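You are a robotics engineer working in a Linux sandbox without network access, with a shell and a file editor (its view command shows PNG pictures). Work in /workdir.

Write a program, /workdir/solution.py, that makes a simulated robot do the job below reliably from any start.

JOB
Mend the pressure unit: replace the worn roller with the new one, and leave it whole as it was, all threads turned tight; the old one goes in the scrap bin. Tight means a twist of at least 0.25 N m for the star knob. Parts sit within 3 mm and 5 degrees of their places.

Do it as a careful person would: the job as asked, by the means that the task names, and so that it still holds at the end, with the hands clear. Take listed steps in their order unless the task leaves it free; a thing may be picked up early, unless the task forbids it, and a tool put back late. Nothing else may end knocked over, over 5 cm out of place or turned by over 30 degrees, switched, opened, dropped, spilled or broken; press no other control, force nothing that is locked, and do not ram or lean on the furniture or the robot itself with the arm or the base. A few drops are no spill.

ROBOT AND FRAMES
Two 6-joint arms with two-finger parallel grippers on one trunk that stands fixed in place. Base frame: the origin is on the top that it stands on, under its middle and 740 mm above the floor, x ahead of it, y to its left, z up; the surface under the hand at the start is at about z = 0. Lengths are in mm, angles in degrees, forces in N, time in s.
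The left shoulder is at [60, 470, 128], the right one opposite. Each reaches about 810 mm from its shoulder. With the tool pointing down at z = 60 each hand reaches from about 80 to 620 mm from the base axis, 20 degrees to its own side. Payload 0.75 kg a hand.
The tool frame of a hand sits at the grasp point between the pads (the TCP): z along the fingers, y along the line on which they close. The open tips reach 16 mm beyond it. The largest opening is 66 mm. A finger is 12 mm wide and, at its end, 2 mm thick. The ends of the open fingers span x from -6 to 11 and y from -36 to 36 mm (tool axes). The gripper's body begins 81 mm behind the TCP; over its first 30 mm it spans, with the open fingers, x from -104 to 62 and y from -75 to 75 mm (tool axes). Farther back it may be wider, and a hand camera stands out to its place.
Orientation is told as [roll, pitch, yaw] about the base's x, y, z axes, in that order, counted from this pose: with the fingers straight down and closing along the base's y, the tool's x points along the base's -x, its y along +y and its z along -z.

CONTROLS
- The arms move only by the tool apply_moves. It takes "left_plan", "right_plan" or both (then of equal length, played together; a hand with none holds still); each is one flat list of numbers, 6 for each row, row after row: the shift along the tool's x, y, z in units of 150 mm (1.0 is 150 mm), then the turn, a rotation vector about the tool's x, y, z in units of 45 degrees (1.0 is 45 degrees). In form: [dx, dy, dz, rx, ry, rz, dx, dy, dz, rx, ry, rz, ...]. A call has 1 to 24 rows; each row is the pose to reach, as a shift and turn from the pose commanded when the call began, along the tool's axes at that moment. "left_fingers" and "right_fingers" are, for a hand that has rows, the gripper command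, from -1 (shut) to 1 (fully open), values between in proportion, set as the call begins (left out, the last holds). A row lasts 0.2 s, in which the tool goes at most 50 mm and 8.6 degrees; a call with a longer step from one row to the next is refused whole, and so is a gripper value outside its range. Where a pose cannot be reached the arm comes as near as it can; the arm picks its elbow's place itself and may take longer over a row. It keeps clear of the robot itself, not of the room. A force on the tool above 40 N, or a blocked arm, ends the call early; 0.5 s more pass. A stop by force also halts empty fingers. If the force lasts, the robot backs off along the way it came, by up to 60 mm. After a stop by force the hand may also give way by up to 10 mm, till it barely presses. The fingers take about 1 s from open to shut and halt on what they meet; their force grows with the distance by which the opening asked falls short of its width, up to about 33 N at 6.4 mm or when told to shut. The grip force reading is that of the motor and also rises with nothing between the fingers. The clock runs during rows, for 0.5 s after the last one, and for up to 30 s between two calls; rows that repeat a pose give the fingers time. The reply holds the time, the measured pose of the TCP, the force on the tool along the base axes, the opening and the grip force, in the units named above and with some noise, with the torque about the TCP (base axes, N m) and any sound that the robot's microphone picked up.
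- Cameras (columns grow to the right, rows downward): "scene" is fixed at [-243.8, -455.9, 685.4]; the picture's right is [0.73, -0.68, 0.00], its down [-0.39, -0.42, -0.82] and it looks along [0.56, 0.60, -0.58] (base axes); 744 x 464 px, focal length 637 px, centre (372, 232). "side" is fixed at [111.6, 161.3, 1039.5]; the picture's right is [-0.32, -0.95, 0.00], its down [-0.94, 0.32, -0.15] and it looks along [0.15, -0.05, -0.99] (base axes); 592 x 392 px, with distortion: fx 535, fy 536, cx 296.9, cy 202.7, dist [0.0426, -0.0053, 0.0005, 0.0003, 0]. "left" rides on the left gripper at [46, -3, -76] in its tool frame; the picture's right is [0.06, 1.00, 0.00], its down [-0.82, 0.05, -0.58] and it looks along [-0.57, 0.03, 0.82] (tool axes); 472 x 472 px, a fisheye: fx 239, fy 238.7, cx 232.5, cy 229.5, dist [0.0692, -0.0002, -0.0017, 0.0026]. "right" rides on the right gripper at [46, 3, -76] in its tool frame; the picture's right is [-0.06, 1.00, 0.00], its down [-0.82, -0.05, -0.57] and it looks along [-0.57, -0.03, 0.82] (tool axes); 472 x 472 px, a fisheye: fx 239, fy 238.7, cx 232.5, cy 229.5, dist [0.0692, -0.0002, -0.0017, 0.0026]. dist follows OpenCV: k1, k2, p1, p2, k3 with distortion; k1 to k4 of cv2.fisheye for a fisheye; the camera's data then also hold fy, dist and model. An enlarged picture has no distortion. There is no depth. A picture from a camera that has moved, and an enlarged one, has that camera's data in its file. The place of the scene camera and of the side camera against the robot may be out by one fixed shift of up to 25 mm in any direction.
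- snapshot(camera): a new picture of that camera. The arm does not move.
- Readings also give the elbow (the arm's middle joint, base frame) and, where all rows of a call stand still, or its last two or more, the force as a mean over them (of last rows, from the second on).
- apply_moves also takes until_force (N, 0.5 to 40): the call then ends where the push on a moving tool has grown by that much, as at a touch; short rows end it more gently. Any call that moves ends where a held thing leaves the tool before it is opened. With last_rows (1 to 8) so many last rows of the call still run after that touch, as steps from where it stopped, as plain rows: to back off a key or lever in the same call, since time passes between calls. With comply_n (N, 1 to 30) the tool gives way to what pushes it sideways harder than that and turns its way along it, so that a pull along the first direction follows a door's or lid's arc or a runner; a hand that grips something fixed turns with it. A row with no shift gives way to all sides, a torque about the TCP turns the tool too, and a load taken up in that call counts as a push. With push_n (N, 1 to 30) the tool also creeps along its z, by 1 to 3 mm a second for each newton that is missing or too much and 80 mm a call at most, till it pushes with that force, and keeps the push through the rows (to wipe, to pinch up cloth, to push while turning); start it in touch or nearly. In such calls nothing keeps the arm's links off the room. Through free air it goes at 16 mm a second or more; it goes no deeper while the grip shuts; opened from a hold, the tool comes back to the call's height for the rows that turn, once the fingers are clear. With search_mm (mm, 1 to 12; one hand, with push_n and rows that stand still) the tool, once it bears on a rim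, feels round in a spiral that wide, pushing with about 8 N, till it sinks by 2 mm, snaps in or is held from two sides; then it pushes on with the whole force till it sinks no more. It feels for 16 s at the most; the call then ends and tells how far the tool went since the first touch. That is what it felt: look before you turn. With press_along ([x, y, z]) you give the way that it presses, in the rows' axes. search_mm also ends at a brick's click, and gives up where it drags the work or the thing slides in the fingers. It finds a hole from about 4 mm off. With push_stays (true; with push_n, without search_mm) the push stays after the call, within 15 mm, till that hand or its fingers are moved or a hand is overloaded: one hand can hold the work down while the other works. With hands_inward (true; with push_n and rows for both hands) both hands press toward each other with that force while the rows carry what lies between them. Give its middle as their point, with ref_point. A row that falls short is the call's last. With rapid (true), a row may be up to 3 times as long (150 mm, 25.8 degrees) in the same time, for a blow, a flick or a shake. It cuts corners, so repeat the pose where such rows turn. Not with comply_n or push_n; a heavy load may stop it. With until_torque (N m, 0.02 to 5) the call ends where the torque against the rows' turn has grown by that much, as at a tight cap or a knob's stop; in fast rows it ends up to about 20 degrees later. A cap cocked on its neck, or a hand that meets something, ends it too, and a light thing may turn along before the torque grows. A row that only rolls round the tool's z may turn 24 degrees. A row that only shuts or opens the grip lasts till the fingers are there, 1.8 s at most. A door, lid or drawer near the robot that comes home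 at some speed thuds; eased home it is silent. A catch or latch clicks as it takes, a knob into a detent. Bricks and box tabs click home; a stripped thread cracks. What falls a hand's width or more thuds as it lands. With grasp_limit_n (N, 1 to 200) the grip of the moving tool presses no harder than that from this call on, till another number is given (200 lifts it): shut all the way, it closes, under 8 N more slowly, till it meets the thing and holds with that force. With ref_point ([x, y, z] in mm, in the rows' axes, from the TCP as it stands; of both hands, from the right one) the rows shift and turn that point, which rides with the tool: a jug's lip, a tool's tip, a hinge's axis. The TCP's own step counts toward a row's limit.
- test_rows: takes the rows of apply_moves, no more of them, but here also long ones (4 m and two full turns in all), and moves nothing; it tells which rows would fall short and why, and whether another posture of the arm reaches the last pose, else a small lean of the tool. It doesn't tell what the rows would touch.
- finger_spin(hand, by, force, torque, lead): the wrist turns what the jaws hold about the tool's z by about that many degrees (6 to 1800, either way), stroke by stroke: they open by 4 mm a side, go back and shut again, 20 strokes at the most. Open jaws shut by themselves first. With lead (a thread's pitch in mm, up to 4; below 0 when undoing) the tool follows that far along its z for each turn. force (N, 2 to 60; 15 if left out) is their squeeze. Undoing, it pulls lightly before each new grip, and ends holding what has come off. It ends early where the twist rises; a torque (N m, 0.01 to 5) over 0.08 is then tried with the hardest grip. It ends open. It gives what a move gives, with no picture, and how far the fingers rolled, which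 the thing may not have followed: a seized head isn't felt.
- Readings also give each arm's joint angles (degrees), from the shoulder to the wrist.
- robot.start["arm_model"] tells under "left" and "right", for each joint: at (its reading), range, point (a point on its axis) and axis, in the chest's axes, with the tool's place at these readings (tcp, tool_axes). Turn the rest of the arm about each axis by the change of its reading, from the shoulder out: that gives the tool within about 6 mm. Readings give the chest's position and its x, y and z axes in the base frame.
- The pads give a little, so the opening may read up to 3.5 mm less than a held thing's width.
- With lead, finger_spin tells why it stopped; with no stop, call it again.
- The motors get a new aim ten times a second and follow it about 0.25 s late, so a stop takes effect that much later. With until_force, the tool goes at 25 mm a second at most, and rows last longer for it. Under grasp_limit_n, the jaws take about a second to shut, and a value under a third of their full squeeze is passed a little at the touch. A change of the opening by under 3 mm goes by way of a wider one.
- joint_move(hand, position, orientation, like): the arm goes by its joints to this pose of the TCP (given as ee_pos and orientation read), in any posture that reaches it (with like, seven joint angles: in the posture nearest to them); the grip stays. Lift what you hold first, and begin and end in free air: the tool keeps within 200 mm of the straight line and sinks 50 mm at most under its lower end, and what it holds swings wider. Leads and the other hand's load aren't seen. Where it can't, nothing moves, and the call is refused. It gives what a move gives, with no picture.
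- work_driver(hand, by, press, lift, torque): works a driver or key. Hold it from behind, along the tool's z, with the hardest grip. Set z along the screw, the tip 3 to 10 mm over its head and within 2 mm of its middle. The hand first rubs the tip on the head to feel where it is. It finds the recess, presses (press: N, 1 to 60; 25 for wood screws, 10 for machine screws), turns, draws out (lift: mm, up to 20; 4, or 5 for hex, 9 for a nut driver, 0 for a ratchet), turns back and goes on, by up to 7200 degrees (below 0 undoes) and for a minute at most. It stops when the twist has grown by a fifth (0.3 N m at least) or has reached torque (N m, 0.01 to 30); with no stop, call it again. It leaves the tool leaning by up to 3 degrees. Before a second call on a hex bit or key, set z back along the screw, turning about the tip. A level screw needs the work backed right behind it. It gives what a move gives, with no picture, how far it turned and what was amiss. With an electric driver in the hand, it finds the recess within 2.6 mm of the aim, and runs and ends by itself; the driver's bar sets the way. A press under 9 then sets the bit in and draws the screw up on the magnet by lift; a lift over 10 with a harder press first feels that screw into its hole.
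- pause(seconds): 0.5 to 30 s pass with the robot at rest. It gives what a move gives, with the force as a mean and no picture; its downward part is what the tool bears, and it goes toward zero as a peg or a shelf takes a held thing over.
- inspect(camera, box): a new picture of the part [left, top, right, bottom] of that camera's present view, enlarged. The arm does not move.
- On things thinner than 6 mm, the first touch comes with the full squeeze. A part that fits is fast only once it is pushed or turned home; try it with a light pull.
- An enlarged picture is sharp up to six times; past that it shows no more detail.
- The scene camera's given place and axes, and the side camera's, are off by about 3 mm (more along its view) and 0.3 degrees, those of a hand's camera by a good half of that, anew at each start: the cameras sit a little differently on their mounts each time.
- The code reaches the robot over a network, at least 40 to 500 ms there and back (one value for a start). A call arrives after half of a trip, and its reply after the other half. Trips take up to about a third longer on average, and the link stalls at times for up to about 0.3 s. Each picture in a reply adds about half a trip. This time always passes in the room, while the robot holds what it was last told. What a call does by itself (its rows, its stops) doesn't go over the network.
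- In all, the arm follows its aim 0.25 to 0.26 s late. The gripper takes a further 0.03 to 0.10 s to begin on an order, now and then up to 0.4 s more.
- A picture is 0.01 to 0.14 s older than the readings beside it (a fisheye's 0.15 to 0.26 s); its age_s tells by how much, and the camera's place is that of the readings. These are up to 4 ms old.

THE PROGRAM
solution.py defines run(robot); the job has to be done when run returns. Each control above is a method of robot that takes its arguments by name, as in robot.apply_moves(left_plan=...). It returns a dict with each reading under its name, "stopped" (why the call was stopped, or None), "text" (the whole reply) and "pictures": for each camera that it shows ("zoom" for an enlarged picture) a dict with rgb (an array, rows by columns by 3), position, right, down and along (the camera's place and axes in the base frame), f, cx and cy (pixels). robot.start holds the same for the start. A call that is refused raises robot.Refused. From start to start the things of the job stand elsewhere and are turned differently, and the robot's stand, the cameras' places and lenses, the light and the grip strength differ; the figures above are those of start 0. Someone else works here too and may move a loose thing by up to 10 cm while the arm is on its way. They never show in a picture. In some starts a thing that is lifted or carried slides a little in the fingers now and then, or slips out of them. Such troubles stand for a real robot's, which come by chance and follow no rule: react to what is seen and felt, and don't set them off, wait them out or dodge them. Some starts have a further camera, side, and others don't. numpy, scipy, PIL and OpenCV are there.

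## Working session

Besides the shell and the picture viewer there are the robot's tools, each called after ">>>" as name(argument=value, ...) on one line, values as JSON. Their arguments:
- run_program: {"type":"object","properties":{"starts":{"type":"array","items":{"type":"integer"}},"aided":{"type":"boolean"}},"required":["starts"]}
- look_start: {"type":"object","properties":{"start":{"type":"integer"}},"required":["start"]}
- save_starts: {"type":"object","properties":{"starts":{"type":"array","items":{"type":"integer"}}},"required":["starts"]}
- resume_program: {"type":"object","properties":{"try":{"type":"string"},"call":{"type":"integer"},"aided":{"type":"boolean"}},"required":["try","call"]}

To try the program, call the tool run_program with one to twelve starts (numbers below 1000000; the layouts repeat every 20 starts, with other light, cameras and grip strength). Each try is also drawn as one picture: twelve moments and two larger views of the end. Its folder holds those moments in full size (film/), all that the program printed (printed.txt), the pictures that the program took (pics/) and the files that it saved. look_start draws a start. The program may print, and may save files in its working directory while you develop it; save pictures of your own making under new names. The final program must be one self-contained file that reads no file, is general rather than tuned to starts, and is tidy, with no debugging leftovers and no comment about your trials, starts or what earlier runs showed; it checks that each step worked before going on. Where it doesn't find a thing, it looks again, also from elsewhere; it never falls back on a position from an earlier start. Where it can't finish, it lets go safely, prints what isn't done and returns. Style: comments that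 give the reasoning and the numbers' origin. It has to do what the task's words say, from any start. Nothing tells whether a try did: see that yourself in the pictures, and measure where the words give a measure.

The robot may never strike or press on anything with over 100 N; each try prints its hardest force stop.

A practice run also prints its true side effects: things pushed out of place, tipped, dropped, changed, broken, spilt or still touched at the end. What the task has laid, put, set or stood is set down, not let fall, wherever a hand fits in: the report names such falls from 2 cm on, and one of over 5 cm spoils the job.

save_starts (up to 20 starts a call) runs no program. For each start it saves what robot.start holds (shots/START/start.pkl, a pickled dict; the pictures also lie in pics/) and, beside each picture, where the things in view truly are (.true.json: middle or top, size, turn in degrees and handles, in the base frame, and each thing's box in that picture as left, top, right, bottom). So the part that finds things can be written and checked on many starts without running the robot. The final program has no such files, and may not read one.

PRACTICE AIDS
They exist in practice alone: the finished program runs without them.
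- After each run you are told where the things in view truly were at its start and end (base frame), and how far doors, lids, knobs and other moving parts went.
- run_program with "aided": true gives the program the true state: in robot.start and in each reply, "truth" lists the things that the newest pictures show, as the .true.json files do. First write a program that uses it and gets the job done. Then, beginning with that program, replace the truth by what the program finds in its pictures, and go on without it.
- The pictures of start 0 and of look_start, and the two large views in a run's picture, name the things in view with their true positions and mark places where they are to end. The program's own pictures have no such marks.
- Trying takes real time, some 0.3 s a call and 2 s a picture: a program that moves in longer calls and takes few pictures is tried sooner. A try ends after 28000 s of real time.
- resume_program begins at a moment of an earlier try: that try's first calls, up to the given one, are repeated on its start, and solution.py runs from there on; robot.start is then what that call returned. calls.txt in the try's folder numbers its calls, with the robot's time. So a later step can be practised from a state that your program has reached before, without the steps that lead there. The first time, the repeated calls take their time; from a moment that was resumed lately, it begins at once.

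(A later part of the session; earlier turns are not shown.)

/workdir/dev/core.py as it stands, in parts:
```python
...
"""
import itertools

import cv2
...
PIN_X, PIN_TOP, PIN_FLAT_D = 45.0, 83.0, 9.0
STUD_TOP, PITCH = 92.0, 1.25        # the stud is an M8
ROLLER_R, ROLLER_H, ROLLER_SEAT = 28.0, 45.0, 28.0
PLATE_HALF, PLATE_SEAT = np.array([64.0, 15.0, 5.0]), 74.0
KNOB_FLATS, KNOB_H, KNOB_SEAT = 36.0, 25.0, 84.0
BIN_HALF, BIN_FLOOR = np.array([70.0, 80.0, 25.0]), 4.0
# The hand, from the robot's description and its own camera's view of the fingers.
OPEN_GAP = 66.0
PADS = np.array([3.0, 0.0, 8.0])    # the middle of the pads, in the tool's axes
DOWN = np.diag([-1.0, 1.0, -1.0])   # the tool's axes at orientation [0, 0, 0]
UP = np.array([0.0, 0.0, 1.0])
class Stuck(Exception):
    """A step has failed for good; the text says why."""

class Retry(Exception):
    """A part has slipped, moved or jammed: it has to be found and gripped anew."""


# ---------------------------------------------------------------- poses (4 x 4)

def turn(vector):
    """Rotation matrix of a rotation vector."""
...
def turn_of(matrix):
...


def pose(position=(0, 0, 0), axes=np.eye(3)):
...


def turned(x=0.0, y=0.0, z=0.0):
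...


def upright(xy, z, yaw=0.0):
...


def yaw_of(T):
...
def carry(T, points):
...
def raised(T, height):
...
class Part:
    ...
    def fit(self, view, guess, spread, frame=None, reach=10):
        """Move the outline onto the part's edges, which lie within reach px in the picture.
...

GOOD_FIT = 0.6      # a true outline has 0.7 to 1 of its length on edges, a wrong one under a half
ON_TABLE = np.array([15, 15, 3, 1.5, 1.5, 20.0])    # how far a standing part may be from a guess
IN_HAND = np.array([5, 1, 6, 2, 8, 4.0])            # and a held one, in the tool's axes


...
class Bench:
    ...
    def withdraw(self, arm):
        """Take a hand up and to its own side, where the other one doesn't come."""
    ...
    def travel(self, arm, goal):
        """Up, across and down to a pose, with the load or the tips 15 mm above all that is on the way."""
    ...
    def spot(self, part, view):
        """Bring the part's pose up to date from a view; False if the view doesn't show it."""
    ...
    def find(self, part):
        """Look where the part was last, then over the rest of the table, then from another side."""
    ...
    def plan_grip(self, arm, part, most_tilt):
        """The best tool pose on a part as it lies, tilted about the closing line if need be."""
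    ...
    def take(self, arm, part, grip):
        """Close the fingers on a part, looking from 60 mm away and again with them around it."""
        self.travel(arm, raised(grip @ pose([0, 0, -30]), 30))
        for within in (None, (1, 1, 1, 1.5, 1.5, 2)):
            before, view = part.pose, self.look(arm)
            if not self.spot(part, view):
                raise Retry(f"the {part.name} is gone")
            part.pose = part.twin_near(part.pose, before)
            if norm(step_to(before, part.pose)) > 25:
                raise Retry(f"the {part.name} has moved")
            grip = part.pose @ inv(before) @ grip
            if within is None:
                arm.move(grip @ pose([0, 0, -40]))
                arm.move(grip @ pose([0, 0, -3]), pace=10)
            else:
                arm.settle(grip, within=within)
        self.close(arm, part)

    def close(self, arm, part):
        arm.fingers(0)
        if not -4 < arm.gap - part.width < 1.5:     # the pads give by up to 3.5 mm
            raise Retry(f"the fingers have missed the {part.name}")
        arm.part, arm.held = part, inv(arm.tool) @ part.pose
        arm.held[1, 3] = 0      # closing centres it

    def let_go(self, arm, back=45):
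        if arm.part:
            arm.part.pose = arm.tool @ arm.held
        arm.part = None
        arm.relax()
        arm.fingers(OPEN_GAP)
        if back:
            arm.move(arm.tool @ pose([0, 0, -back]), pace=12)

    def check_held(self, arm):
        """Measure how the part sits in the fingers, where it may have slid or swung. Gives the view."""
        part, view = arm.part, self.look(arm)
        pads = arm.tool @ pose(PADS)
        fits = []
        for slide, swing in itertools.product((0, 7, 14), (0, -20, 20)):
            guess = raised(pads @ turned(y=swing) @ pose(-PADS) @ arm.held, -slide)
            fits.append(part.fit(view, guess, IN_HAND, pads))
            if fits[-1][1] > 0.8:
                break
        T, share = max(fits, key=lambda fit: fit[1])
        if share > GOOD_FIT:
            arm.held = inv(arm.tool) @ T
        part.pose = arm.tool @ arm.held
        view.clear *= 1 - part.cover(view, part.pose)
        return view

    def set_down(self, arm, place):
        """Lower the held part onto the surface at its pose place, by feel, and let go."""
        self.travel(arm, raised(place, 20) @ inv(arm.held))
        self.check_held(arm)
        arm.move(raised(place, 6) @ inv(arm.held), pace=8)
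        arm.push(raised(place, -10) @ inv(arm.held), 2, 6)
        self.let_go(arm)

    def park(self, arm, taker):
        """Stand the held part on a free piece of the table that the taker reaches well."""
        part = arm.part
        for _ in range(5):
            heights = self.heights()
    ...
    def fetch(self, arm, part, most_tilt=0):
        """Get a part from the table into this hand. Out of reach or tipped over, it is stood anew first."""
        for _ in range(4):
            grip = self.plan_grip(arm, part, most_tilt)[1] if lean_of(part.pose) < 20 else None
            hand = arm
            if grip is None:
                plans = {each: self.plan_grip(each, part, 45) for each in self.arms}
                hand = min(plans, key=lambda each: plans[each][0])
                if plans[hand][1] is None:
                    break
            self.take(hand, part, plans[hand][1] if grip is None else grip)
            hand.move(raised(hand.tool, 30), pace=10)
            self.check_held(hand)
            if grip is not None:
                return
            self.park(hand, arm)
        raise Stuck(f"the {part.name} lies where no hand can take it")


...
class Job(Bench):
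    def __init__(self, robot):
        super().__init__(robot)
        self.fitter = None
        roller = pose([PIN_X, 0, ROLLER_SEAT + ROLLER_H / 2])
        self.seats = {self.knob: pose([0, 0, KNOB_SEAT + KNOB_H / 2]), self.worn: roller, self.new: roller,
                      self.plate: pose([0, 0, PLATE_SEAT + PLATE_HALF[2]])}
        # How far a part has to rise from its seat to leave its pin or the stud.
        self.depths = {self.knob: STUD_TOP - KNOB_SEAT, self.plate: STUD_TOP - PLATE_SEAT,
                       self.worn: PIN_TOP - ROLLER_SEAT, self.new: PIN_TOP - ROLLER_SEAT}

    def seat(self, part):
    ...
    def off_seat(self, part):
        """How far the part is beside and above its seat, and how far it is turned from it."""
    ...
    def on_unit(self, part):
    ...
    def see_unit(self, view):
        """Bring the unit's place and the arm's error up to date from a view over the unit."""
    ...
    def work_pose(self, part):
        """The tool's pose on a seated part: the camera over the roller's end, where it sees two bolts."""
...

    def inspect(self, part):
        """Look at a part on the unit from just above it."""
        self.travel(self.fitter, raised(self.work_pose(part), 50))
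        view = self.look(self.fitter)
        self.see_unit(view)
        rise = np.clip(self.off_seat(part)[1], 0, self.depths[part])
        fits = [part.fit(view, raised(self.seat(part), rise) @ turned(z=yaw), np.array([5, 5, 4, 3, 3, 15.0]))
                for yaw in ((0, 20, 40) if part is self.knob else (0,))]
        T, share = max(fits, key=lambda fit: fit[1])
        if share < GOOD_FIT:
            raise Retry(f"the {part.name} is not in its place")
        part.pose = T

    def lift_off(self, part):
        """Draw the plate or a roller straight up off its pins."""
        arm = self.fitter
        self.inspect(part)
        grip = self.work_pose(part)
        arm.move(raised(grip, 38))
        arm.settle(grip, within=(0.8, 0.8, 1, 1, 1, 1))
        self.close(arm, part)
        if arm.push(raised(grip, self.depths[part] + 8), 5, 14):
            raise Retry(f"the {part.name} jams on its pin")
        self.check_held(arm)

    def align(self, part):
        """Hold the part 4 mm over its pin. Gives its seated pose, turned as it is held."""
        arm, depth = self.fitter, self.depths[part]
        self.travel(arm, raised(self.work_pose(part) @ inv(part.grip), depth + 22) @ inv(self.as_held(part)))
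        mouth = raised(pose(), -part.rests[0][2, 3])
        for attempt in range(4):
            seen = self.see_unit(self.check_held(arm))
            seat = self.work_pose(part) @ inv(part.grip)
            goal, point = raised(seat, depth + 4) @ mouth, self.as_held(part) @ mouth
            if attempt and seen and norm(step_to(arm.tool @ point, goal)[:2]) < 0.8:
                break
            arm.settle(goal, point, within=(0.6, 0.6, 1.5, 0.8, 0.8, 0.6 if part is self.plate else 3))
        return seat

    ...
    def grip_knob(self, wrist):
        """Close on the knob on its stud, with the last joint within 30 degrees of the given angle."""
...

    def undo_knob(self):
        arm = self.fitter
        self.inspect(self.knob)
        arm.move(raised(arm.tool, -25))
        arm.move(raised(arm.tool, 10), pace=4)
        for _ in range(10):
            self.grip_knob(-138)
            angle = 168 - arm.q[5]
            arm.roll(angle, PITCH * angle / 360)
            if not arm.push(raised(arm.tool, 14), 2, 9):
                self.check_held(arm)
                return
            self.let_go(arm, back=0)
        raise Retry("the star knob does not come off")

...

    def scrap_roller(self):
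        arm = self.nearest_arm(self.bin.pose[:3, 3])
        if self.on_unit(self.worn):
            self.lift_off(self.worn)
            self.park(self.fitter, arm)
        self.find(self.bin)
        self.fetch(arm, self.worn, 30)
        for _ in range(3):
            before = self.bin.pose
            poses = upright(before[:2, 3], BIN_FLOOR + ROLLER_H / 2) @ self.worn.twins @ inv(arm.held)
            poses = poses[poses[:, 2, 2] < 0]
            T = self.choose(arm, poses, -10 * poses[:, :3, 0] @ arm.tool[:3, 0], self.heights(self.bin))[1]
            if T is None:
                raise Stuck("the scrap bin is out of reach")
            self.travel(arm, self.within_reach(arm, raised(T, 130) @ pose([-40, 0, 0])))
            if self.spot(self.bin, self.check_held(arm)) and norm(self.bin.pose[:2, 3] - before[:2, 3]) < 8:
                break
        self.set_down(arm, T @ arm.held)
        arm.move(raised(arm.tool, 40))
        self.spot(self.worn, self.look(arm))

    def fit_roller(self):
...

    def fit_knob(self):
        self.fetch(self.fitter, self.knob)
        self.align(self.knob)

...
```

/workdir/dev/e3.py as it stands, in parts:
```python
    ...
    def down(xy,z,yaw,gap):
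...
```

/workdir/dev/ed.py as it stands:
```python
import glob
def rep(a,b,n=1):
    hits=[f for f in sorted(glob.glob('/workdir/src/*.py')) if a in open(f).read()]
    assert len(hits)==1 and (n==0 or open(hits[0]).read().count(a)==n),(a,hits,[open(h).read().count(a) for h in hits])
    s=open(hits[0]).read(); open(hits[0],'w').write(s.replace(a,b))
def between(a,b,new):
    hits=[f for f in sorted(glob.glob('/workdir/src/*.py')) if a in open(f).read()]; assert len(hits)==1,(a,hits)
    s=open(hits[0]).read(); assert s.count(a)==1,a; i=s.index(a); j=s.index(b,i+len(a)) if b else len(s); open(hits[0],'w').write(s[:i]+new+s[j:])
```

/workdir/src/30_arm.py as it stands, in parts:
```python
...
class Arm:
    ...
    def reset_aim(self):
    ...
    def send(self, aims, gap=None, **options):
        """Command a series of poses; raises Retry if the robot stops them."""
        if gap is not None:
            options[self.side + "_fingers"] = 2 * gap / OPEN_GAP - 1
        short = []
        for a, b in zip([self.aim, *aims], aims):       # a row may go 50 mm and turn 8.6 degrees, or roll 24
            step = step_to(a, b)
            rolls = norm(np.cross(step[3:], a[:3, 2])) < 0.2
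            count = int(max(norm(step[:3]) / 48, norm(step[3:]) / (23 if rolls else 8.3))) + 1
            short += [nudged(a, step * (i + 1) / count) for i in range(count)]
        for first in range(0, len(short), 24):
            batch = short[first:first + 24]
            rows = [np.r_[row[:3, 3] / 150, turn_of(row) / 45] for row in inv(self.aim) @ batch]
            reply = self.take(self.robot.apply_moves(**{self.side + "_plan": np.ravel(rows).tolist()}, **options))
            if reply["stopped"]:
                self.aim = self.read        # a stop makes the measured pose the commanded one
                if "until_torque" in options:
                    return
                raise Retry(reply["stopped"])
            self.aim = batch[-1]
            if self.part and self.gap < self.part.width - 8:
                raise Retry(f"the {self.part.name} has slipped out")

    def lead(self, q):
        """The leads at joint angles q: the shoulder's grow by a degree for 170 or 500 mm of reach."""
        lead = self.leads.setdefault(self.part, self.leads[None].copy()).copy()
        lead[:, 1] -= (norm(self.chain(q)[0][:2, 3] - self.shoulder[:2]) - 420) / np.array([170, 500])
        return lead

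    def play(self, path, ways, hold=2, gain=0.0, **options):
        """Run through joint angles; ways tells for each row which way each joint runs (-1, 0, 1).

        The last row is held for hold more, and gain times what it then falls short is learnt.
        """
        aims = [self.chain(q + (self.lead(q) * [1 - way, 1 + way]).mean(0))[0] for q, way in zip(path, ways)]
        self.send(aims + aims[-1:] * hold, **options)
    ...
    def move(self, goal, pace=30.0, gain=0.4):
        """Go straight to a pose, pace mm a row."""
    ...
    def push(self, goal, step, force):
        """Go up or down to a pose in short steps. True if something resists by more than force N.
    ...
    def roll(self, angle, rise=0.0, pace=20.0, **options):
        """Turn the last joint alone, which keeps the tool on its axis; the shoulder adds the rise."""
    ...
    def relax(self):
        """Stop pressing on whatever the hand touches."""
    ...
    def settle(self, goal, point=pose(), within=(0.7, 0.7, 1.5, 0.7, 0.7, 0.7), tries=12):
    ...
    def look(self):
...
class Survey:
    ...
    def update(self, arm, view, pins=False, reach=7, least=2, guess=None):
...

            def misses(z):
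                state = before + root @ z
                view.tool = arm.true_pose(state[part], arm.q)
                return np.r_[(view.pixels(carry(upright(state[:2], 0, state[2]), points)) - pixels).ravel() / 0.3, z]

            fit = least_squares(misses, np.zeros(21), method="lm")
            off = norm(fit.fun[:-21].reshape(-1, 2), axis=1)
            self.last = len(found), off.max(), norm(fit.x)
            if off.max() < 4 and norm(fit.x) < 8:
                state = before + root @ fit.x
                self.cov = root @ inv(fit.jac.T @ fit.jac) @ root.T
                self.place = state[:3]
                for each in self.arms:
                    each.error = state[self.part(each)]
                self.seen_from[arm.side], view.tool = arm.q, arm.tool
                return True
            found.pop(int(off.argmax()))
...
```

```bash
cd /workdir/dev && cat > /tmp/p1.py <<'EOF'
from ed import *
rep('''            if reply["stopped"]:
                self.aim = self.read        # a stop makes the measured pose the commanded one
                if "until_torque" in options:
                    return
                raise Retry(reply["stopped"])
            self.aim = batch[-1]
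            if self.part and self.gap < self.part.width - 8:
                raise Retry(f"the {self.part.name} has slipped out")
''','''            self.aim = batch[-1]
            if reply["stopped"]:
                # A stop that was asked for leaves the command where the roll has got to; after
                # any other, the reply says that the measured pose is now the commanded one.
                rolled = batch[0] @ turned(z=turn_of(inv(batch[0]) @ self.read)[2])
                self.aim = self.read if "measured" in reply["text"] else rolled
                if "until_torque" not in options or "torque" not in reply["stopped"]:
                    raise Retry(reply["stopped"])
                return
            if self.part and not self.holds(self.part):
                raise Retry(f"the {self.part.name} has slipped out")

    def holds(self, part):
        """Whether the opening is the part's width, less the 3.5 mm by which the pads may give."""
        return -5 < self.gap - part.width < 2
''')
between('''    def fit_knob(self):''','', '''    def stroke(self):
        """Turn the knob clockwise as far as the wrist goes, or until it meets its seat."""
        angle = -WRIST_END - self.fitter.q[5]
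        self.fitter.roll(angle, PITCH * angle / 360, pace=6, until_torque=0.15)

    def start_knob(self):
        """Set the knob on the stud and turn it until a light pull no longer lifts it."""
        arm = self.fitter
        self.fetch(arm, self.knob)
        for _ in range(4):
            arm.push(raised(self.align(self.knob), -3) @ inv(arm.held), 1.5, 4)
            arm.roll(WRIST_END - arm.q[5])
            self.stroke()
            if arm.push(raised(arm.tool, 8), 2, 9):
                return self.let_go(arm, back=0)
        raise Retry("the star knob's thread does not catch")

    def fit_knob(self):
        arm = self.fitter
        if arm.part or not self.on_unit(self.knob):
            self.start_knob()
        else:
            self.reach_knob()
        free = []
        for _ in range(10):
            self.grip_knob(WRIST_END - 30)
            self.stroke()
            if not arm.reply["stopped"]:
                free.append(arm.twist)
            friction = np.median(free) if free else 0.15
            while arm.q[5] > 4 - WRIST_END and arm.twist < friction + TIGHT:
                arm.roll(-3, pace=1.5)
            twist = arm.twist - friction
            self.let_go(arm, back=0)
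            if twist >= TIGHT:
                break
        self.check_seated(self.knob)
        if twist < TIGHT:
            raise Retry("the star knob does not get tight")
        print(f"The star knob is tight with {twist:.2f} N m.")

    def recover(self):
        """After a slip or a knock: get the hand clear, and find what it has lost."""
        for arm in list(self.busy):
            part = arm.part
            if part and arm.holds(part):
                arm.relax()
                if not self.on_unit(part):
                    arm.move(raised(arm.tool, 30), pace=10)
                    continue
            self.let_go(arm)
            arm.reset_aim()
            if part:
                self.lost = part
        if self.lost:
            self.find_again(self.lost)
            self.lost = None

    def find_again(self, part):
        if self.off_seat(part)[0] > 30 or not self.inspect(part):
            part.pose = upright(part.pose[:2, 3], 0, yaw_of(part.pose)) @ part.rests[0]
            self.find(part)

    def steps(self):
        return [(self.survey_table, "finding the parts"), (self.take_off_knob, "taking the star knob off"),
                (self.take_off_plate, "taking the bridge plate off"), (self.scrap_roller, "scrapping the worn roller"),
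                (self.fit_roller, "fitting the new roller"), (self.fit_plate, "fitting the bridge plate"),
                (self.fit_knob, "fitting and tightening the star knob")]

    def attempt(self, step):
        for tries in range(6):
            try:
                if tries:
                    self.recover()
                return step()
            except Retry as trouble:
                print(f"Trying again: {trouble.args[0]}.")
                self.lost = trouble.part or self.lost
        raise Stuck("it went wrong six times")

    def leave(self):
        """Lay down what a hand still holds, and take both hands away."""
        for arm in list(self.busy):
            with contextlib.suppress(Stuck, Retry, self.robot.Refused):
                if arm.part and not self.on_unit(arm.part):
                    self.park(arm, arm)
            with contextlib.suppress(Retry, self.robot.Refused):
                if arm.gap < OPEN_GAP - 3:
                    self.let_go(arm)
                self.withdraw(arm)


def run(robot):
    job = Job(robot)
    to_do = job.steps()
    try:
        while to_do:
            job.attempt(to_do[0][0])
            to_do.pop(0)
        print("The unit is mended, and the worn roller is in the scrap bin.")
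    except (Stuck, robot.Refused) as reason:
        print(f"Stopped, as {reason}. Not done: {', '.join(name for _, name in to_do)}.")
    finally:
        job.leave()
''')
rep('import itertools\n','import contextlib\nimport itertools\n')
rep('''class Retry(Exception):
    """A part has slipped, moved or jammed: it has to be found and gripped anew."""
''','''class Retry(Exception):
    """Something has slipped, moved or jammed. If a part is given, it has to be found anew."""

    def __init__(self, text, part=None):
        super().__init__(text)
        self.part = part
''')
rep('''STUD_TOP, PITCH = 92.0, 1.25        # the stud is an M8
''','''STUD_TOP, PITCH = 92.0, 1.25        # the stud is an M8
TIGHT = 0.42    # N m: the 0.25 asked for, and three times the noise of the twist's reading
''')
rep('''OPEN_GAP = 66.0
''','''OPEN_GAP = 66.0
WRIST_END = 168.0                   # the last joint goes to 175 either way
''')
rep('''raise Retry(f"the {part.name} is gone")''','''raise Retry(f"the {part.name} is gone", part)''')
rep('''raise Retry(f"the {part.name} has moved")''','''raise Retry(f"the {part.name} has moved", part)''')
rep('''        if not -4 < arm.gap - part.width < 1.5:     # the pads give by up to 3.5 mm
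            raise Retry(f"the fingers have missed the {part.name}")''','''        if not arm.holds(part):
            raise Retry(f"the fingers have missed the {part.name}", part)''')
between('''    def inspect(self, part):''','''    def align(self, part):''','''    def inspect(self, part):
        """Look at a part from just above its seat. False if it is not there, at any height on its pin."""
        self.travel(self.fitter, raised(self.work_pose(part), 50))
        view = self.look(self.fitter)
        self.see_unit(view)
        fits = []
        for rise in np.arange(0, self.depths[part] + 1, 6):
            fits += [part.fit(view, raised(self.seat(part), rise) @ turned(z=yaw), ON_PIN)
                     for yaw in ((0, 20, 40) if part is self.knob else (0,))]
            T, share = max(fits, key=lambda fit: fit[1])
            if share > SURE_FIT:
                break
        if share > GOOD_FIT:
            part.pose = T
        return share > GOOD_FIT

    def check_seated(self, part):
        seen = self.inspect(part)
        beside, above, askew = self.off_seat(part)
        if not seen or beside > 2.5 or above > 2 or askew > 4:
            raise Retry(f"the {part.name} does not sit", part)

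    def lift_off(self, part):
        """Draw the plate or a roller straight up off its pins."""
        arm = self.fitter
        if not self.inspect(part):
            raise Retry(f"the {part.name} is not in its place", part)
        grip = raised(self.work_pose(part), self.off_seat(part)[1])
        arm.move(raised(grip, 38))
        arm.settle(grip, within=(0.8, 0.8, 1, 1, 1, 1))
        self.close(arm, part)
        if arm.push(raised(self.work_pose(part), self.depths[part] + 8), 5, 14):
            raise Retry(f"the {part.name} jams on its pin")
        self.check_held(arm)
        # If it has slid in the fingers, it may still be on the pin.
        arm.push(raised(arm.tool, max(self.depths[part] + 8 - self.off_seat(part)[1], 0.1)), 5, 14)

''')
rep('''        self.let_go(arm)
        self.inspect(part)
        beside, above, askew = self.off_seat(part)
        if beside > 2.5 or above > 2 or askew > 4:
            raise Retry(f"the {part.name} does not sit")
''','''        self.let_go(arm)
        self.check_seated(part)
''')
rep('''        arm = self.fitter
        self.fetch(arm, part)
        for _ in range(5):''','''        arm = self.fitter
        if arm.part or not self.on_unit(part):
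            self.fetch(arm, part)
        elif self.off_seat(part)[1] > 2:
            self.lift_off(part)
        else:
            return self.check_seated(part)
        for _ in range(5):''')
between('''    def undo_knob(self):''','''    def scrap_roller(self):''','''    def reach_knob(self):
        """Bring the open fingers round the knob on its stud."""
        if not self.inspect(self.knob):
            raise Retry("the star knob is not on its stud", self.knob)
        self.fitter.move(raised(self.fitter.tool, -25))
        self.fitter.move(raised(self.fitter.tool, 10), pace=4)

    def undo_knob(self):
        arm = self.fitter
        self.reach_knob()
        for _ in range(10):
            self.grip_knob(30 - WRIST_END)
            angle = WRIST_END - arm.q[5]
            arm.roll(angle, PITCH * angle / 360)
            if not arm.push(raised(arm.tool, 14), 2, 9):
                self.check_held(arm)
                return
            self.let_go(arm, back=0)
        raise Retry("the star knob does not come off")

    def take_off(self, part, taker):
        """Take a part off the unit and lay it down where the taker reaches it."""
        if not self.fitter.part and self.on_unit(part):
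            self.undo_knob() if part is self.knob else self.lift_off(part)
        if self.fitter.part:
            self.park(self.fitter, taker)

    def take_off_knob(self):
        self.take_off(self.knob, self.fitter)

    def take_off_plate(self):
        self.take_off(self.plate, self.fitter)

    def in_bin(self, part):
        return (np.abs(carry(inv(self.bin.pose), part.pose[:3, 3])) < BIN_HALF + [-15, -15, 0]).all()

''')
rep('''        if self.on_unit(self.worn):
            self.lift_off(self.worn)
            self.park(self.fitter, arm)
        self.find(self.bin)
        self.fetch(arm, self.worn, 30)
''','''        self.take_off(self.worn, arm)
        if not arm.part:
            self.find(self.bin)
            if self.in_bin(self.worn):
                return
        self.fetch(arm, self.worn, 30)
''')
rep('''        self.spot(self.worn, self.look(arm))
''','''        if not self.spot(self.worn, self.look(arm)) or not self.in_bin(self.worn):
            raise Retry("the worn roller is not in the bin", self.worn)
''')
rep('''        for _ in range(4):
            grip = self.plan_grip(arm, part, most_tilt)[1]''','''        if arm.part:
            return
        for other in [each for each in self.arms if each.part]:
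            self.park(other, arm)
        for _ in range(4):
            grip = self.plan_grip(arm, part, most_tilt)[1]''')
rep('''        self.fitter = None
''','''        self.fitter = self.lost = None
''')
rep('''            if fits[-1][1] > 0.8:''','''            if fits[-1][1] > SURE_FIT:''')
rep('''GOOD_FIT = 0.6      # a true outline has 0.7 to 1 of its length on edges, a wrong one under a half
''','''# A true outline has 0.7 to 1 of its length on edges, a wrong one under a half.
GOOD_FIT, SURE_FIT = 0.6, 0.8
''')
rep('''IN_HAND = np.array([5, 1, 6, 2, 8, 4.0])            # and a held one, in the tool's axes
''','''ON_PIN = np.array([5, 5, 4, 3, 3, 15.0])            # one on the unit
IN_HAND = np.array([5, 1, 6, 2, 8, 4.0])            # and a held one, in the tool's axes
''')
rep('''            self.last = len(found), off.max(), norm(fit.x)
''','')
EOF
python3 - < /tmp/p1.py && cd .. && ls runs/009_start0 && python3 dev/mk.py 009_start0 6
```

```text
calls.txt
film
film.png
lag.pkl
log.txt
pics
printed.txt
solution.py
state_0.pkl
state_1.pkl
state_2.pkl
state_3.pkl
state_4.pkl
state_5.pkl
state_6.pkl
state_end.pkl
views.pkl
resume at call 328
```

>>> resume_program(try="009_start0", call=328, aided=true)

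```text
start 0: the program ran to its end; ended at 1333 s after 373 calls; force stops 0; side effects: none; picture: runs/011_start0/film.png
truly, at the start (base frame, mm): steel roller middle [330.0, 195.0, 51.0], turned -90.0 degrees; new roller middle [259.0, -19.0, 23.0], turned -175.0 degrees; bridge plate middle [330.0, 150.0, 79.0], turned -90.0 degrees; star knob middle [330.0, 150.0, 96.0], turned -90.0 degrees; worn roller middle [330.0, 105.0, 51.0], turned -90.0 degrees; scrap bin top [337.0, -182.0, 4.0], turned -108.0 degrees; pressure unit base middle [330.0, 150.0, 46.0], turned -90.0 degrees; leaflet middle [543.0, 216.0, 133.0], turned -99.0 degrees; scrap bin middle [337.0, -182.0, 25.0], turned -108.0 degrees; label roll middle [180.0, 70.0, 20.0], turned -90.0 degrees
truly, at the end (base frame, mm): steel roller middle [331.0, 195.0, 51.0], turned -90.0 degrees; new roller middle [331.0, 105.0, 51.0], turned -81.0 degrees; bridge plate middle [331.0, 150.0, 79.0], turned -90.0 degrees; star knob middle [331.0, 150.0, 96.0], turned 63.0 degrees; worn roller middle [344.0, -186.0, 27.0], turned -160.0 degrees; scrap bin top [338.0, -182.0, 4.0], turned -108.0 degrees; scrap bin middle [338.0, -182.0, 25.0], turned -108.0 degrees; pressure unit base middle [331.0, 150.0, 46.0], turned -90.0 degrees; leaflet middle [543.0, 216.0, 133.0], turned -99.0 degrees; label roll middle [180.0, 70.0, 20.0], turned -90.0 degrees
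Trying again: the star knob has slipped out.
The star knob is tight with 0.42 N m.
The unit is mended, and the worn roller is in the scrap bin.
calls 701 t 1333.2 cpu 9
```

```bash
cd /workdir && python3 dev/lg.py 011_start0 4 | cut -c1-200 | head -70
```

```text
===== 011_start0
> attempt g #328 t583.8
>> fit_knob #328 t583.8
>>> start_knob #328 t583.8
>>>> fetch left star knob #328 t583.8
>>>> align star knob #338 t598.8
<<<< align [330.8 151.8 96.5]
>>>> push [331.1 152.2 100.3] 1.50 4 #344 t608.5
<<<< push True
!! 347 start_knob Retry('the star knob has slipped out')
>> recover #347 t614.2
>>> let_go left #347 t614.2
>>> find_again star knob #351 t620.3
>>>> inspect star knob #351 t620.3
<<<< inspect True
>> fit_knob #353 t622.7
>>> reach_knob #353 t622.7
>>>> inspect star knob #353 t622.7
<<<< inspect True
>>> grip_knob 138.00 #357 t630.1
>>>> settle [330.7 152.8 110.2] #359 t631.9
<<<< settle True
>>>> close left star knob #362 t637.5
>>> stroke #363 t639.7
>>> let_go left #366 t655.6
>>> grip_knob 138.00 #368 t658.2
>>>> settle [330.7 151.9 109.8] #370 t663.0
<<<< settle True
>>>> close left star knob #372 t666.2
>>> stroke #373 t668.0
>>> let_go left #376 t684.3
>>> grip_knob 138.00 #378 t687.4
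>>>> settle [330.6 152.0 109] #380 t691.9
<<<< settle True
>>>> close left star knob #383 t696.5
>>> stroke #384 t698.4
!! 385 stopped in row 7 (left hand): the torque grew by the amount asked; the commanded pose is now the measured one
>>> let_go left #498 t916.3
>>> grip_knob 138.00 #500 t919.0
>>>> settle [331.0 151.9 107.9] #502 t923.7
<<<< settle True
>>>> close left star knob #505 t928.9
>>> stroke #506 t931.1
>>> let_go left #509 t945.5
>>> grip_knob 138.00 #511 t948.4
>>>> settle [331.0 151.9 106.8] #513 t953.1
<<<< settle True
>>>> close left star knob #516 t957.6
>>> stroke #517 t959.5
>>> let_go left #520 t973.4
>>> grip_knob 138.00 #522 t976.2
>>>> settle [331.2 151.9 105.8] #524 t980.8
<<<< settle True
>>>> close left star knob #527 t985.3
>>> stroke #528 t987.2
>>> let_go left #531 t1000.8
>>> grip_knob 138.00 #533 t1003.5
>>>> settle [331.0 151.8 104.6] #535 t1008.2
<<<< settle True
>>>> close left star knob #536 t1010.1
>>> stroke #537 t1012.0
!! 539 stopped in row 9 (left hand): the torque grew by the amount asked; the commanded pose is now the measured one
>>> let_go left #694 t1314.9
>>> check_seated star knob #696 t1317.6
>>>> inspect star knob #696 t1317.6
<<<< inspect True
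> leave #700 t1327.9
>> withdraw left #700 t1327.9
```

```bash
cd /workdir && python3 dev/lg.py 011_start0 ctf 343 353 | cut -c1-200; python3 dev/lg.py 011_start0 ct 383 390 | cut -c1-200;  python3 dev/lg.py 011_start0 ct 536 545 | cut -c1-200; python3 dev/lg.py 011_start0 c 546 696 | awk 'NR%8==0' | cut -c1-130;  python3 dev/lg.py 011_start0 t 546 696 | tr '\n' ' ' | cut -c1-1500
```

```text
===== 011_start0
#343 608.5 l {plan: 6} -> [331.0 152.6 114.7] [0.5 -0.3 89] F[1.6 -3.0 4.4] Tz 0.01 gap 35.2
 . fit v 4 star knob 0.93 [-0.0 -0.0 0.1 -0.2 0.0 0.1] [330.6 152.2 107.9] z[0.0 0.3 57.3] yaw 88.6 in hand [0.4 0.3 6.8] true ([330, 150, 108], -90, 0)
 TRUTH star knob [331, 151, 107] -90.0 0
#345 610.8 l {plan: 3} -> [332.0 152.9 113.2] [0.3 -0.7 89] F[-8.1 9.1 -2.1] Tz 0.02 gap 35.2
 TRUTH star knob [330, 150, 103] -90.0 0
#346 612.3 l {plan: 3} -> [331.0 152.2 109.7] [0.4 -0.4 89] F[2.6 -4.6 9.9] Tz 0.02 gap 35.2
 TRUTH star knob [330, 150, 103] -83.0 0
#347 614.2 l {plan: 5} -> [331.8 148.6 110.1] [-0.1 0.4 116.5] F[-1.0 -1.3 -5.2] Tz 0.02 gap 38.8
!! 347 start_knob Retry('the star knob has slipped out')
 TRUTH star knob [330, 150, 104] -83.0 0
#348 615.2 l {plan: 1} -> [331.8 148.6 110.3] [0.0 0.4 116.5] F[-0.6 0.1 -1] Tz 0.01 gap 38.8
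 TRUTH star knob [330, 150, 103] -83.0 0
#349 617.0 l {plan: 2, fingers: 1.0} -> [332.0 148.6 110.6] [-0.1 0.4 116.5] F[-1.6 1.5 -1.1] Tz 0.03 gap 65.6
#350 619.2 l {plan: 7} -> [332.5 149.6 155.1] [0.1 0.4 116.6] F[-0.5 0.9 -6] Tz -0.01 gap 65.6
#351 620.3 l joint_move {position: [330.28, 152.02, 169.23], orientation: [4.35, 2.19, 121.19]} -> [332.7 149.5 155.5] [-0.0 0.5 116.6] F[0.4 -0.7 -0.2] Tz -0.02 gap 65.6
#352 622.7 l {plan: 7} -> [330.9 153.1 153.4] [0.2 -0.1 88.7] F[4.9 -5.2 -1.2] Tz 0.04 gap 65.6
 . fit v 5 star knob 0.90 [0.0 1.1 5.2 0.2 -0.2 7.6] [330.9 153.2 101.7] z[-0.2 -0.2 57.3] yaw -83.7 in hand [0.0 -0.2 52] true ([330, 150, 103], -83, 0)
 . fit v 5 star knob 0.90 [0.0 1.1 5.2 0.2 -0.1 -12.3] [330.9 153.2 101.7] z[-0.1 -0.2 57.3] yaw -83.6 in hand [0.0 -0.1 52] true ([330, 150, 103], -83, 0)
 . fit v 5 star knob 0.24 [-1.1 -1.5 0.9 0.1 -0.1 -3.7] [329.7 150.6 97.4] z[-0.1 -0.1 57.3] yaw -55.0 in hand [2.7 0.9 56.3] true ([330, 150, 103], -83, 0)
===== 011_start0
#383 696.5 l {plan: 2} -> [330.7 152.6 109.2] [0.1 -0.3 81.4] F[-5.1 5.0 -2.9] Tz 0.0 gap 66.0
#384 698.4 l {plan: 2, fingers: -1.0} -> [331.2 152.5 109.3] [-0.1 -0.3 81.4] F[-0.8 2.2 0] Tz 0.04 gap 35.0
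 TRUTH star knob [330, 150, 101] -7.0 0
#385 702.1 l {plan: 24, until_torque: 0.15} -> [331.6 152.2 109.1] [0.2 -0.3 51.3] F[-2.3 2.8 0.1] Tz 0.02 gap 35.0 stopped in row 7 (left hand): the torque grew by the amount asked; the commanded pos
!! 385 stopped in row 7 (left hand): the torque grew by the amount asked; the commanded pose is now the measured one
 TRUTH star knob [330, 150, 101] -10.0 0
#386 703.9 l {plan: 5} -> [331.7 152.2 109.1] [0.1 -0.3 49] F[0.0 -0.3 -8.2] Tz 0.16 gap 35.0
 TRUTH star knob [330, 150, 101] -12.0 0
#387 705.9 l {plan: 5} -> [331.7 152.1 109.1] [0.1 -0.3 46.5] F[-4.8 4.6 -11.1] Tz 0.14 gap 35.0
 TRUTH star knob [330, 150, 101] -14.0 0
#388 707.8 l {plan: 5} -> [331.7 152.1 109.1] [0.2 -0.2 44.3] F[-1.6 1.3 -9.4] Tz 0.12 gap 35.0
 TRUTH star knob [330, 150, 101] -17.0 0
#389 709.9 l {plan: 5} -> [331.8 152.1 109.1] [0.2 -0.2 41.7] F[-0.7 -0.5 -6.5] Tz 0.13 gap 35.0
 TRUTH star knob [330, 150, 101] -19.0 0
#390 711.7 l {plan: 5} -> [331.8 152.1 109.2] [0.1 -0.2 39.4] F[-1.5 1.4 -9.8] Tz 0.13 gap 35.0
 TRUTH star knob [330, 150, 101] -21.0 0
===== 011_start0
#536 1010.1 l {plan: 2} -> [331.2 151.8 105.6] [0.2 -0.3 81.5] F[-3.9 5.3 -1.3] Tz 0.01 gap 65.8
#537 1012.0 l {plan: 2, fingers: -1.0} -> [331.3 151.7 105.7] [0.2 -0.4 81.5] F[-4.0 6.1 -0.4] Tz 0.05 gap 35.2
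 TRUTH star knob [330, 150, 97] 128.0 0
#538 1017.7 l {plan: 24, until_torque: 0.15} -> [331.4 151.3 105.3] [0.1 0.5 -53.4] F[-8.3 7.9 -9.8] Tz 0.13 gap 35.2
 TRUTH star knob [330, 150, 96] 81.0 0
#539 1020.5 l {plan: 24, until_torque: 0.15} -> [331.3 151.3 105.3] [-0.4 0.4 -99.9] F[0.0 1.8 -1.5] Tz -0.32 gap 35.2 stopped in row 9 (left hand): the torque grew by the amount asked; the commanded 
!! 539 stopped in row 9 (left hand): the torque grew by the amount asked; the commanded pose is now the measured one
 TRUTH star knob [330, 150, 96] 82.0 0
#540 1022.4 l {plan: 5} -> [331.3 151.3 105.3] [-0.5 0.3 -99.7] F[-0.2 -0.5 -11.1] Tz 0.31 gap 35.2
 TRUTH star knob [330, 150, 96] 81.0 0
#541 1024.3 l {plan: 5} -> [331.4 151.4 105.4] [-0.5 0.2 -99.9] F[-0.1 -0.7 -8.9] Tz 0.24 gap 35.2
#542 1026.1 l {plan: 5} -> [331.4 151.4 105.3] [-0.6 0.1 -100.1] F[-0.7 -0.1 -11.4] Tz 0.23 gap 35.2
#543 1028.0 l {plan: 5} -> [331.4 151.4 105.4] [-0.7 0.1 -100.2] F[-0.6 -2.4 -8.7] Tz 0.24 gap 35.2
#544 1029.9 l {plan: 5} -> [331.4 151.4 105.4] [-0.7 -0.0 -100.4] F[1.1 -2.7 -6.7] Tz 0.25 gap 35.2
#545 1031.8 l {plan: 5} -> [331.3 151.4 105.4] [-0.7 -0.1 -100.4] F[0.1 -0.5 -10.5] Tz 0.24 gap 35.2
#552 1045.0 l {plan: 5} -> [331.4 151.3 105.3] [-1.2 -0.8 -101.6] F[-4.5 3.3 -14] Tz 0.26 gap 35.2
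#560 1060.4 l {plan: 5} -> [331.7 151.3 105.4] [-1.8 -1.5 -102.9] F[-5.2 3.1 -11.3] Tz 0.3 gap 35.2
#568 1075.7 l {plan: 5} -> [331.8 151.3 105.5] [-2.5 -2.3 -104.1] F[-2.3 1.7 -11.9] Tz 0.37 gap 35.2
#576 1090.6 l {plan: 5} -> [331.7 151.8 105.8] [-2.8 -3.0 -105.2] F[-2.4 0.1 -11.1] Tz 0.39 gap 35.2
#584 1105.8 l {plan: 5} -> [331.9 151.7 106] [-3.3 -3.8 -106.5] F[-5.1 2.9 -11.9] Tz 0.39 gap 35.2
#592 1121.0 l {plan: 5} -> [332.0 151.8 106.2] [-3.4 -4.6 -108.1] F[-2.0 -0.6 -10.6] Tz 0.31 gap 35.2
#600 1136.6 l {plan: 5} -> [332.1 152.1 106] [-3.5 -5.7 -109.4] F[6.1 -5.1 -3.4] Tz 0.29 gap 35.3
#608 1151.6 l {plan: 5} -> [332.1 152.1 106.1] [-3.3 -6.4 -110.3] F[4.6 -4.9 -4.1] Tz 0.19 gap 35.3
#616 1166.8 l {plan: 5} -> [332.1 152.2 106.3] [-3.0 -6.8 -111.2] F[2.6 -4.9 -4.1] Tz 0.29 gap 35.2
#624 1182.4 l {plan: 5} -> [332.2 152.0 106.4] [-2.7 -7.0 -112] F[-1.3 -0.9 -6.7] Tz 0.4 gap 35.2
#632 1197.5 l {plan: 5} -> [332.2 151.9 106.5] [-2.3 -7.0 -112.7] F[-1.0 0.6 -11.3] Tz 0.35 gap 35.2
#640 1212.4 l {plan: 5} -> [332.2 151.9 106.5] [-2.1 -7.0 -113.5] F[-0.7 -0.5 -7.9] Tz 0.32 gap 35.2
#648 1227.4 l {plan: 5} -> [332.2 151.9 106.5] [-1.9 -6.9 -114.4] F[-0.1 -0.1 -7.7] Tz 0.33 gap 35.2
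#656 1242.5 l {plan: 5} -> [332.2 151.8 106.6] [-1.7 -6.9 -115.2] F[-1.7 1.4 -10.8] Tz 0.38 gap 35.2
#664 1257.7 l {plan: 5} -> [332.2 151.9 106.5] [-1.4 -6.8 -116] F[3.9 -4.6 -2.5] Tz 0.28 gap 35.2
#672 1272.9 l {plan: 5} -> [332.1 151.9 106.6] [-1.1 -6.7 -116.5] F[0.7 0.1 -7.6] Tz 0.32 gap 35.2
#680 1288.4 l {plan: 5} -> [332.1 151.9 106.6] [-1.0 -6.7 -117.1] F[-1.4 0.4 -10.1] Tz 0.42 gap 35.2
#688 1303.5 l {plan: 5} -> [332.1 151.8 106.7] [-0.8 -6.5 -117.7] F[-0.1 -0.5 -8.3] Tz 0.34 gap 35.2
#696 1317.6 l {plan: 2, fingers: 1.0} -> [332.7 150.2 107] [-0.5 -6.3 -117] F[-1.6 2.4 -3.7] Tz 0.1 gap 65.8
===== 011_start0  TRUTH star knob [330, 150, 96] 80.0 0  TRUTH star knob [330, 150, 96] 79.0 0  TRUTH star knob [330, 150, 96] 78.0 0  TRUTH star knob [330, 150, 96] 77.0 0  TRUTH star knob [330, 150, 96] 76.0 0  TRUTH star knob [330, 150, 96] 75.0 0  TRUTH steel roller [331, 195, 51] -90.0 0  TRUTH star knob [330, 150, 96] 74.0 0  TRUTH star knob [330, 150, 96] 73.0 0  TRUTH star knob [330, 150, 96] 72.0 0  TRUTH star knob [330, 150, 96] 71.0 0  TRUTH star knob [331, 150, 96] 71.0 0  TRUTH pressure unit base [331, 150, 46] -90.0 0  TRUTH star knob [331, 150, 96] 70.0 0  TRUTH new roller [331, 105, 51] -81.0 0  TRUTH star knob [331, 150, 96] 69.0 0  TRUTH star knob [331, 150, 96] 68.0 0  TRUTH star knob [331, 150, 96] 67.0 0  TRUTH star knob [331, 150, 96] 66.0 0  TRUTH star knob [331, 150, 96] 65.0 0  TRUTH star knob [331, 150, 96] 64.0 0  TRUTH star knob [331, 150, 96] 63.0 0 
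```

```bash
cd /workdir && cat > solution.py <<'EOF'
import numpy as np
def run(robot):
    def show(r):
        k=[t for t in r.get('truth',[]) if t['name']=='star knob' and 'centre' in t]
        print(r['left_ee_pos'],r['left_orientation'][2],r['left_contact_force'][2],r['left_wrist_torque'][2],r['left_finger_gap'],r['left_grip_force'],[(t['centre'],t['yaw'],t['tilt']) for t in k])
    show(robot.start)
    for i in range(8):
        show(robot.apply_moves(left_plan=[0,0,0,0,0,-3.5/45]*2))
EOF
grep -n "" runs/011_start0/calls.txt | sed -n 346,349p | cut -c1-200; python3 dev/lg.py 009_start0 ck 75 100 | cut -c1-150 | tail -22
```

```text
346:346 612.3 s apply_moves
347:347 614.2 s apply_moves
348:348 615.2 s apply_moves
349:349 617.0 s apply_moves
 TRUTH star knob [329, 150, 109] -123.0 1
#89 193.1 l {plan: 3} -> [329.1 153.2 116.3] [-0.5 -0.2 116.4] F[4.9 -4.3 -3] Tz -0.01 gap 35.4
 TRUTH star knob [329, 150, 110] -123.0 1
#90 194.6 l {plan: 3} -> [328.6 153.5 117.7] [-0.4 -0.5 116.2] F[-4.1 4.1 -5.1] Tz 0.02 gap 35.4
 TRUTH star knob [330, 151, 113] -123.0 1
#91 196.1 l {plan: 3} -> [329.6 154.0 120.6] [-0.4 -0.1 116.5] F[0.6 -0.7 -5.7] Tz 0.03 gap 35.4
 TRUTH star knob [329, 150, 115] -123.0 1
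#92 197.6 l {plan: 3} -> [328.9 153.2 122.2] [-0.4 -0.3 116.3] F[-7.2 8.0 -3.5] Tz 0.03 gap 35.4
 TRUTH star knob [330, 152, 118] -123.0 1
#93 199.1 l {plan: 3} -> [330.3 155.0 126] [-0.3 -0.2 116.1] F[3.6 -4.5 -2.3] Tz -0.02 gap 35.4
 TRUTH star knob [329, 151, 119] -123.0 1
#94 200.5 l {plan: 3} -> [329.0 154.0 126] [-0.3 -0.3 116.2] F[-6.0 7.3 -2.9] Tz 0.03 gap 35.4
 TRUTH star knob [328, 150, 135] -123.0 1
#96 202.8 l {plan: 3} -> [328.5 154.2 143.1] [-0.3 -0.5 116.2] F[-1.4 1.0 -6.2] Tz 0.03 gap 35.4
 TRUTH star knob [254, 181, 137] 72.0 0
#97 208.6 l {plan: 24} -> [255.0 186.1 145.1] [0.1 0.1 -48.5] F[7.5 -8.6 2] Tz -0.02 gap 35.4
 TRUTH star knob [182, 213, 140] -92.0 0
#98 214.3 l {plan: 24} -> [183.4 218.8 147.8] [0.4 -0.1 146.9] F[5.3 -7.7 0.9] Tz -0.01 gap 35.4
 TRUTH star knob [177, 215, 140] -99.0 0
#99 216.0 l {plan: 4} -> [178.9 220.3 147.2] [0.3 -0.1 139.6] F[4.2 -7.9 1.2] Tz 0.02 gap 35.4
 TRUTH star knob [177, 216, 124] -99.0 1
#100 217.5 l {plan: 3} -> [178.7 221.6 132] [-0.2 -0.7 139.7] F[0.5 -1.9 4.5] Tz 0.0 gap 35.4
```

>>> resume_program(try="011_start0", call=346, aided=true)

```text
start 0: the program ran to its end; ended at 623 s after 8 calls; force stops 0; side effects: pu knob is still touched; picture: runs/012_start0/film.png
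truly, at the start (base frame, mm): steel roller middle [330.0, 195.0, 51.0], turned -90.0 degrees; new roller middle [259.0, -19.0, 23.0], turned -175.0 degrees; bridge plate middle [330.0, 150.0, 79.0], turned -90.0 degrees; star knob middle [330.0, 150.0, 96.0], turned -90.0 degrees; worn roller middle [330.0, 105.0, 51.0], turned -90.0 degrees; scrap bin top [337.0, -182.0, 4.0], turned -108.0 degrees; pressure unit base middle [330.0, 150.0, 46.0], turned -90.0 degrees; leaflet middle [543.0, 216.0, 133.0], turned -99.0 degrees; scrap bin middle [337.0, -182.0, 25.0], turned -108.0 degrees; label roll middle [180.0, 70.0, 20.0], turned -90.0 degrees
truly, at the end (base frame, mm): steel roller middle [330.0, 195.0, 51.0], turned -90.0 degrees; new roller middle [330.0, 105.0, 51.0], turned -81.0 degrees; bridge plate middle [330.0, 150.0, 79.0], turned -90.0 degrees; star knob middle [330.0, 151.0, 103.0], turned -83.0 degrees; worn roller middle [344.0, -186.0, 27.0], turned -160.0 degrees; scrap bin top [338.0, -182.0, 4.0], turned -108.0 degrees; pressure unit base middle [330.0, 150.0, 46.0], turned -90.0 degrees; label roll middle [180.0, 70.0, 20.0], turned -90.0 degrees; leaflet middle [543.0, 216.0, 133.0], turned -99.0 degrees; scrap bin middle [338.0, -182.0, 25.0], turned -108.0 degrees
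[327.6, 154.8, 113.1] 94.1 10.6 -0.02 35.2 33.4 [([330.0, 150.0, 103.0], -90.0, 0)]
[327.5, 154.8, 113.1] 95.8 2.6 -0.5 35.2 32.9 [([330.0, 150.0, 103.0], -88.0, 0)]
[327.4, 154.7, 113.0] 97.5 2.8 -1.0 35.4 33.6 [([330.0, 150.0, 103.0], -88.0, 0)]
[327.4, 154.0, 112.8] 100.1 -0.6 -1.1 35.9 33.2 [([330.0, 150.0, 103.0], -88.0, 0)]
[327.3, 153.2, 112.8] 103.6 -1.1 -1.2 36.7 33.3 [([330.0, 150.0, 103.0], -88.0, 0)]
[327.4, 151.9, 112.9] 107.0 -0.5 -1.19 37.2 32.7 [([330.0, 150.0, 103.0], -88.0, 0)]
[327.8, 150.9, 112.8] 110.6 -2.8 -1.13 37.8 32.9 [([330.0, 150.0, 103.0], -88.0, 0)]
[328.4, 150.2, 113.0] 113.6 -2.8 -1.26 37.9 32.6 [([330.0, 150.0, 103.0], -88.0, 0)]
[328.5, 149.3, 112.9] 117.6 2.8 -0.22 38.4 32.4 [([330.0, 151.0, 103.0], -87.0, 0)]
```

```bash
cd /workdir/dev && cat > /tmp/p1.py <<'EOF'
from ed import *
between('''            self.aim = batch[-1]
            if reply["stopped"]:''','''            if self.part and not self.holds''','''            self.aim = batch[-1]
            if reply["stopped"]:
                self.aim = self.read        # a stop makes the measured pose the commanded one
                raise Retry(reply["stopped"])
''')
between('''    def stroke(self):''','''    def recover(self):''','''    def start_knob(self):
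        """Set the knob on the stud and turn it until a light pull no longer lifts it."""
        arm = self.fitter
        self.fetch(arm, self.knob)
        for _ in range(4):
            arm.push(raised(self.align(self.knob), -3) @ inv(arm.held), 1.5, 4)
            self.turn_knob(-WRIST_END)
            if arm.push(raised(arm.tool, 8), 2, 9):
                return self.let_go(arm, back=0)
        raise Retry("the star knob's thread does not catch")

    def tighten(self):
        """Turn the knob on in steps, as far as the wrist goes. True once it is tight.

        On its seat the twist grows by 0.02 N m a degree. What the wrist reads while the knob
        runs free is taken for friction.
        """
        arm, twist = self.fitter, 0.0
        arm.roll(-5, -PITCH / 2)
        while twist < TIGHT and arm.q[5] > 10 - WRIST_END:
            arm.send([arm.aim @ turned(z=12 if twist < 0.1 else 3)] * 2)
            twist = arm.twist - np.median(self.running)
            if twist < 0.1:
                self.running.append(arm.twist)
        return twist >= TIGHT

    def fit_knob(self):
        arm = self.fitter
        if arm.part or not self.on_unit(self.knob):
            self.start_knob()
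        else:
            self.reach_knob()
        for _ in range(10):
            self.grip_knob(WRIST_END - 30)
            if self.off_seat(self.knob)[1] > 2:     # a stroke takes it 1 mm down
                self.turn_knob(-WRIST_END)
            elif self.tighten():
                self.let_go(arm)
                return self.check_seated(self.knob)
            self.let_go(arm, back=0)
        raise Retry("the star knob does not get tight")

''')
rep('''            angle = WRIST_END - arm.q[5]
            arm.roll(angle, PITCH * angle / 360)
''','''            self.turn_knob(WRIST_END)
''')
rep('''    def reach_knob(self):''','''    def turn_knob(self, wrist):
        """Turn the last joint to this angle, following the thread up or down."""
        angle = wrist - self.fitter.q[5]
        self.fitter.roll(angle, PITCH * angle / 360)
        if angle < 0:
            self.running.append(self.fitter.twist)

    def reach_knob(self):''')
rep('''        self.fitter = self.lost = None
''','''        self.fitter = self.lost = None
        self.running = [0.1]        # twists read while the knob ran free, beginning with a usual one
''')
EOF
python3 - < /tmp/p1.py && cd .. && python3 dev/mk.py
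```

```text
(no output)
```

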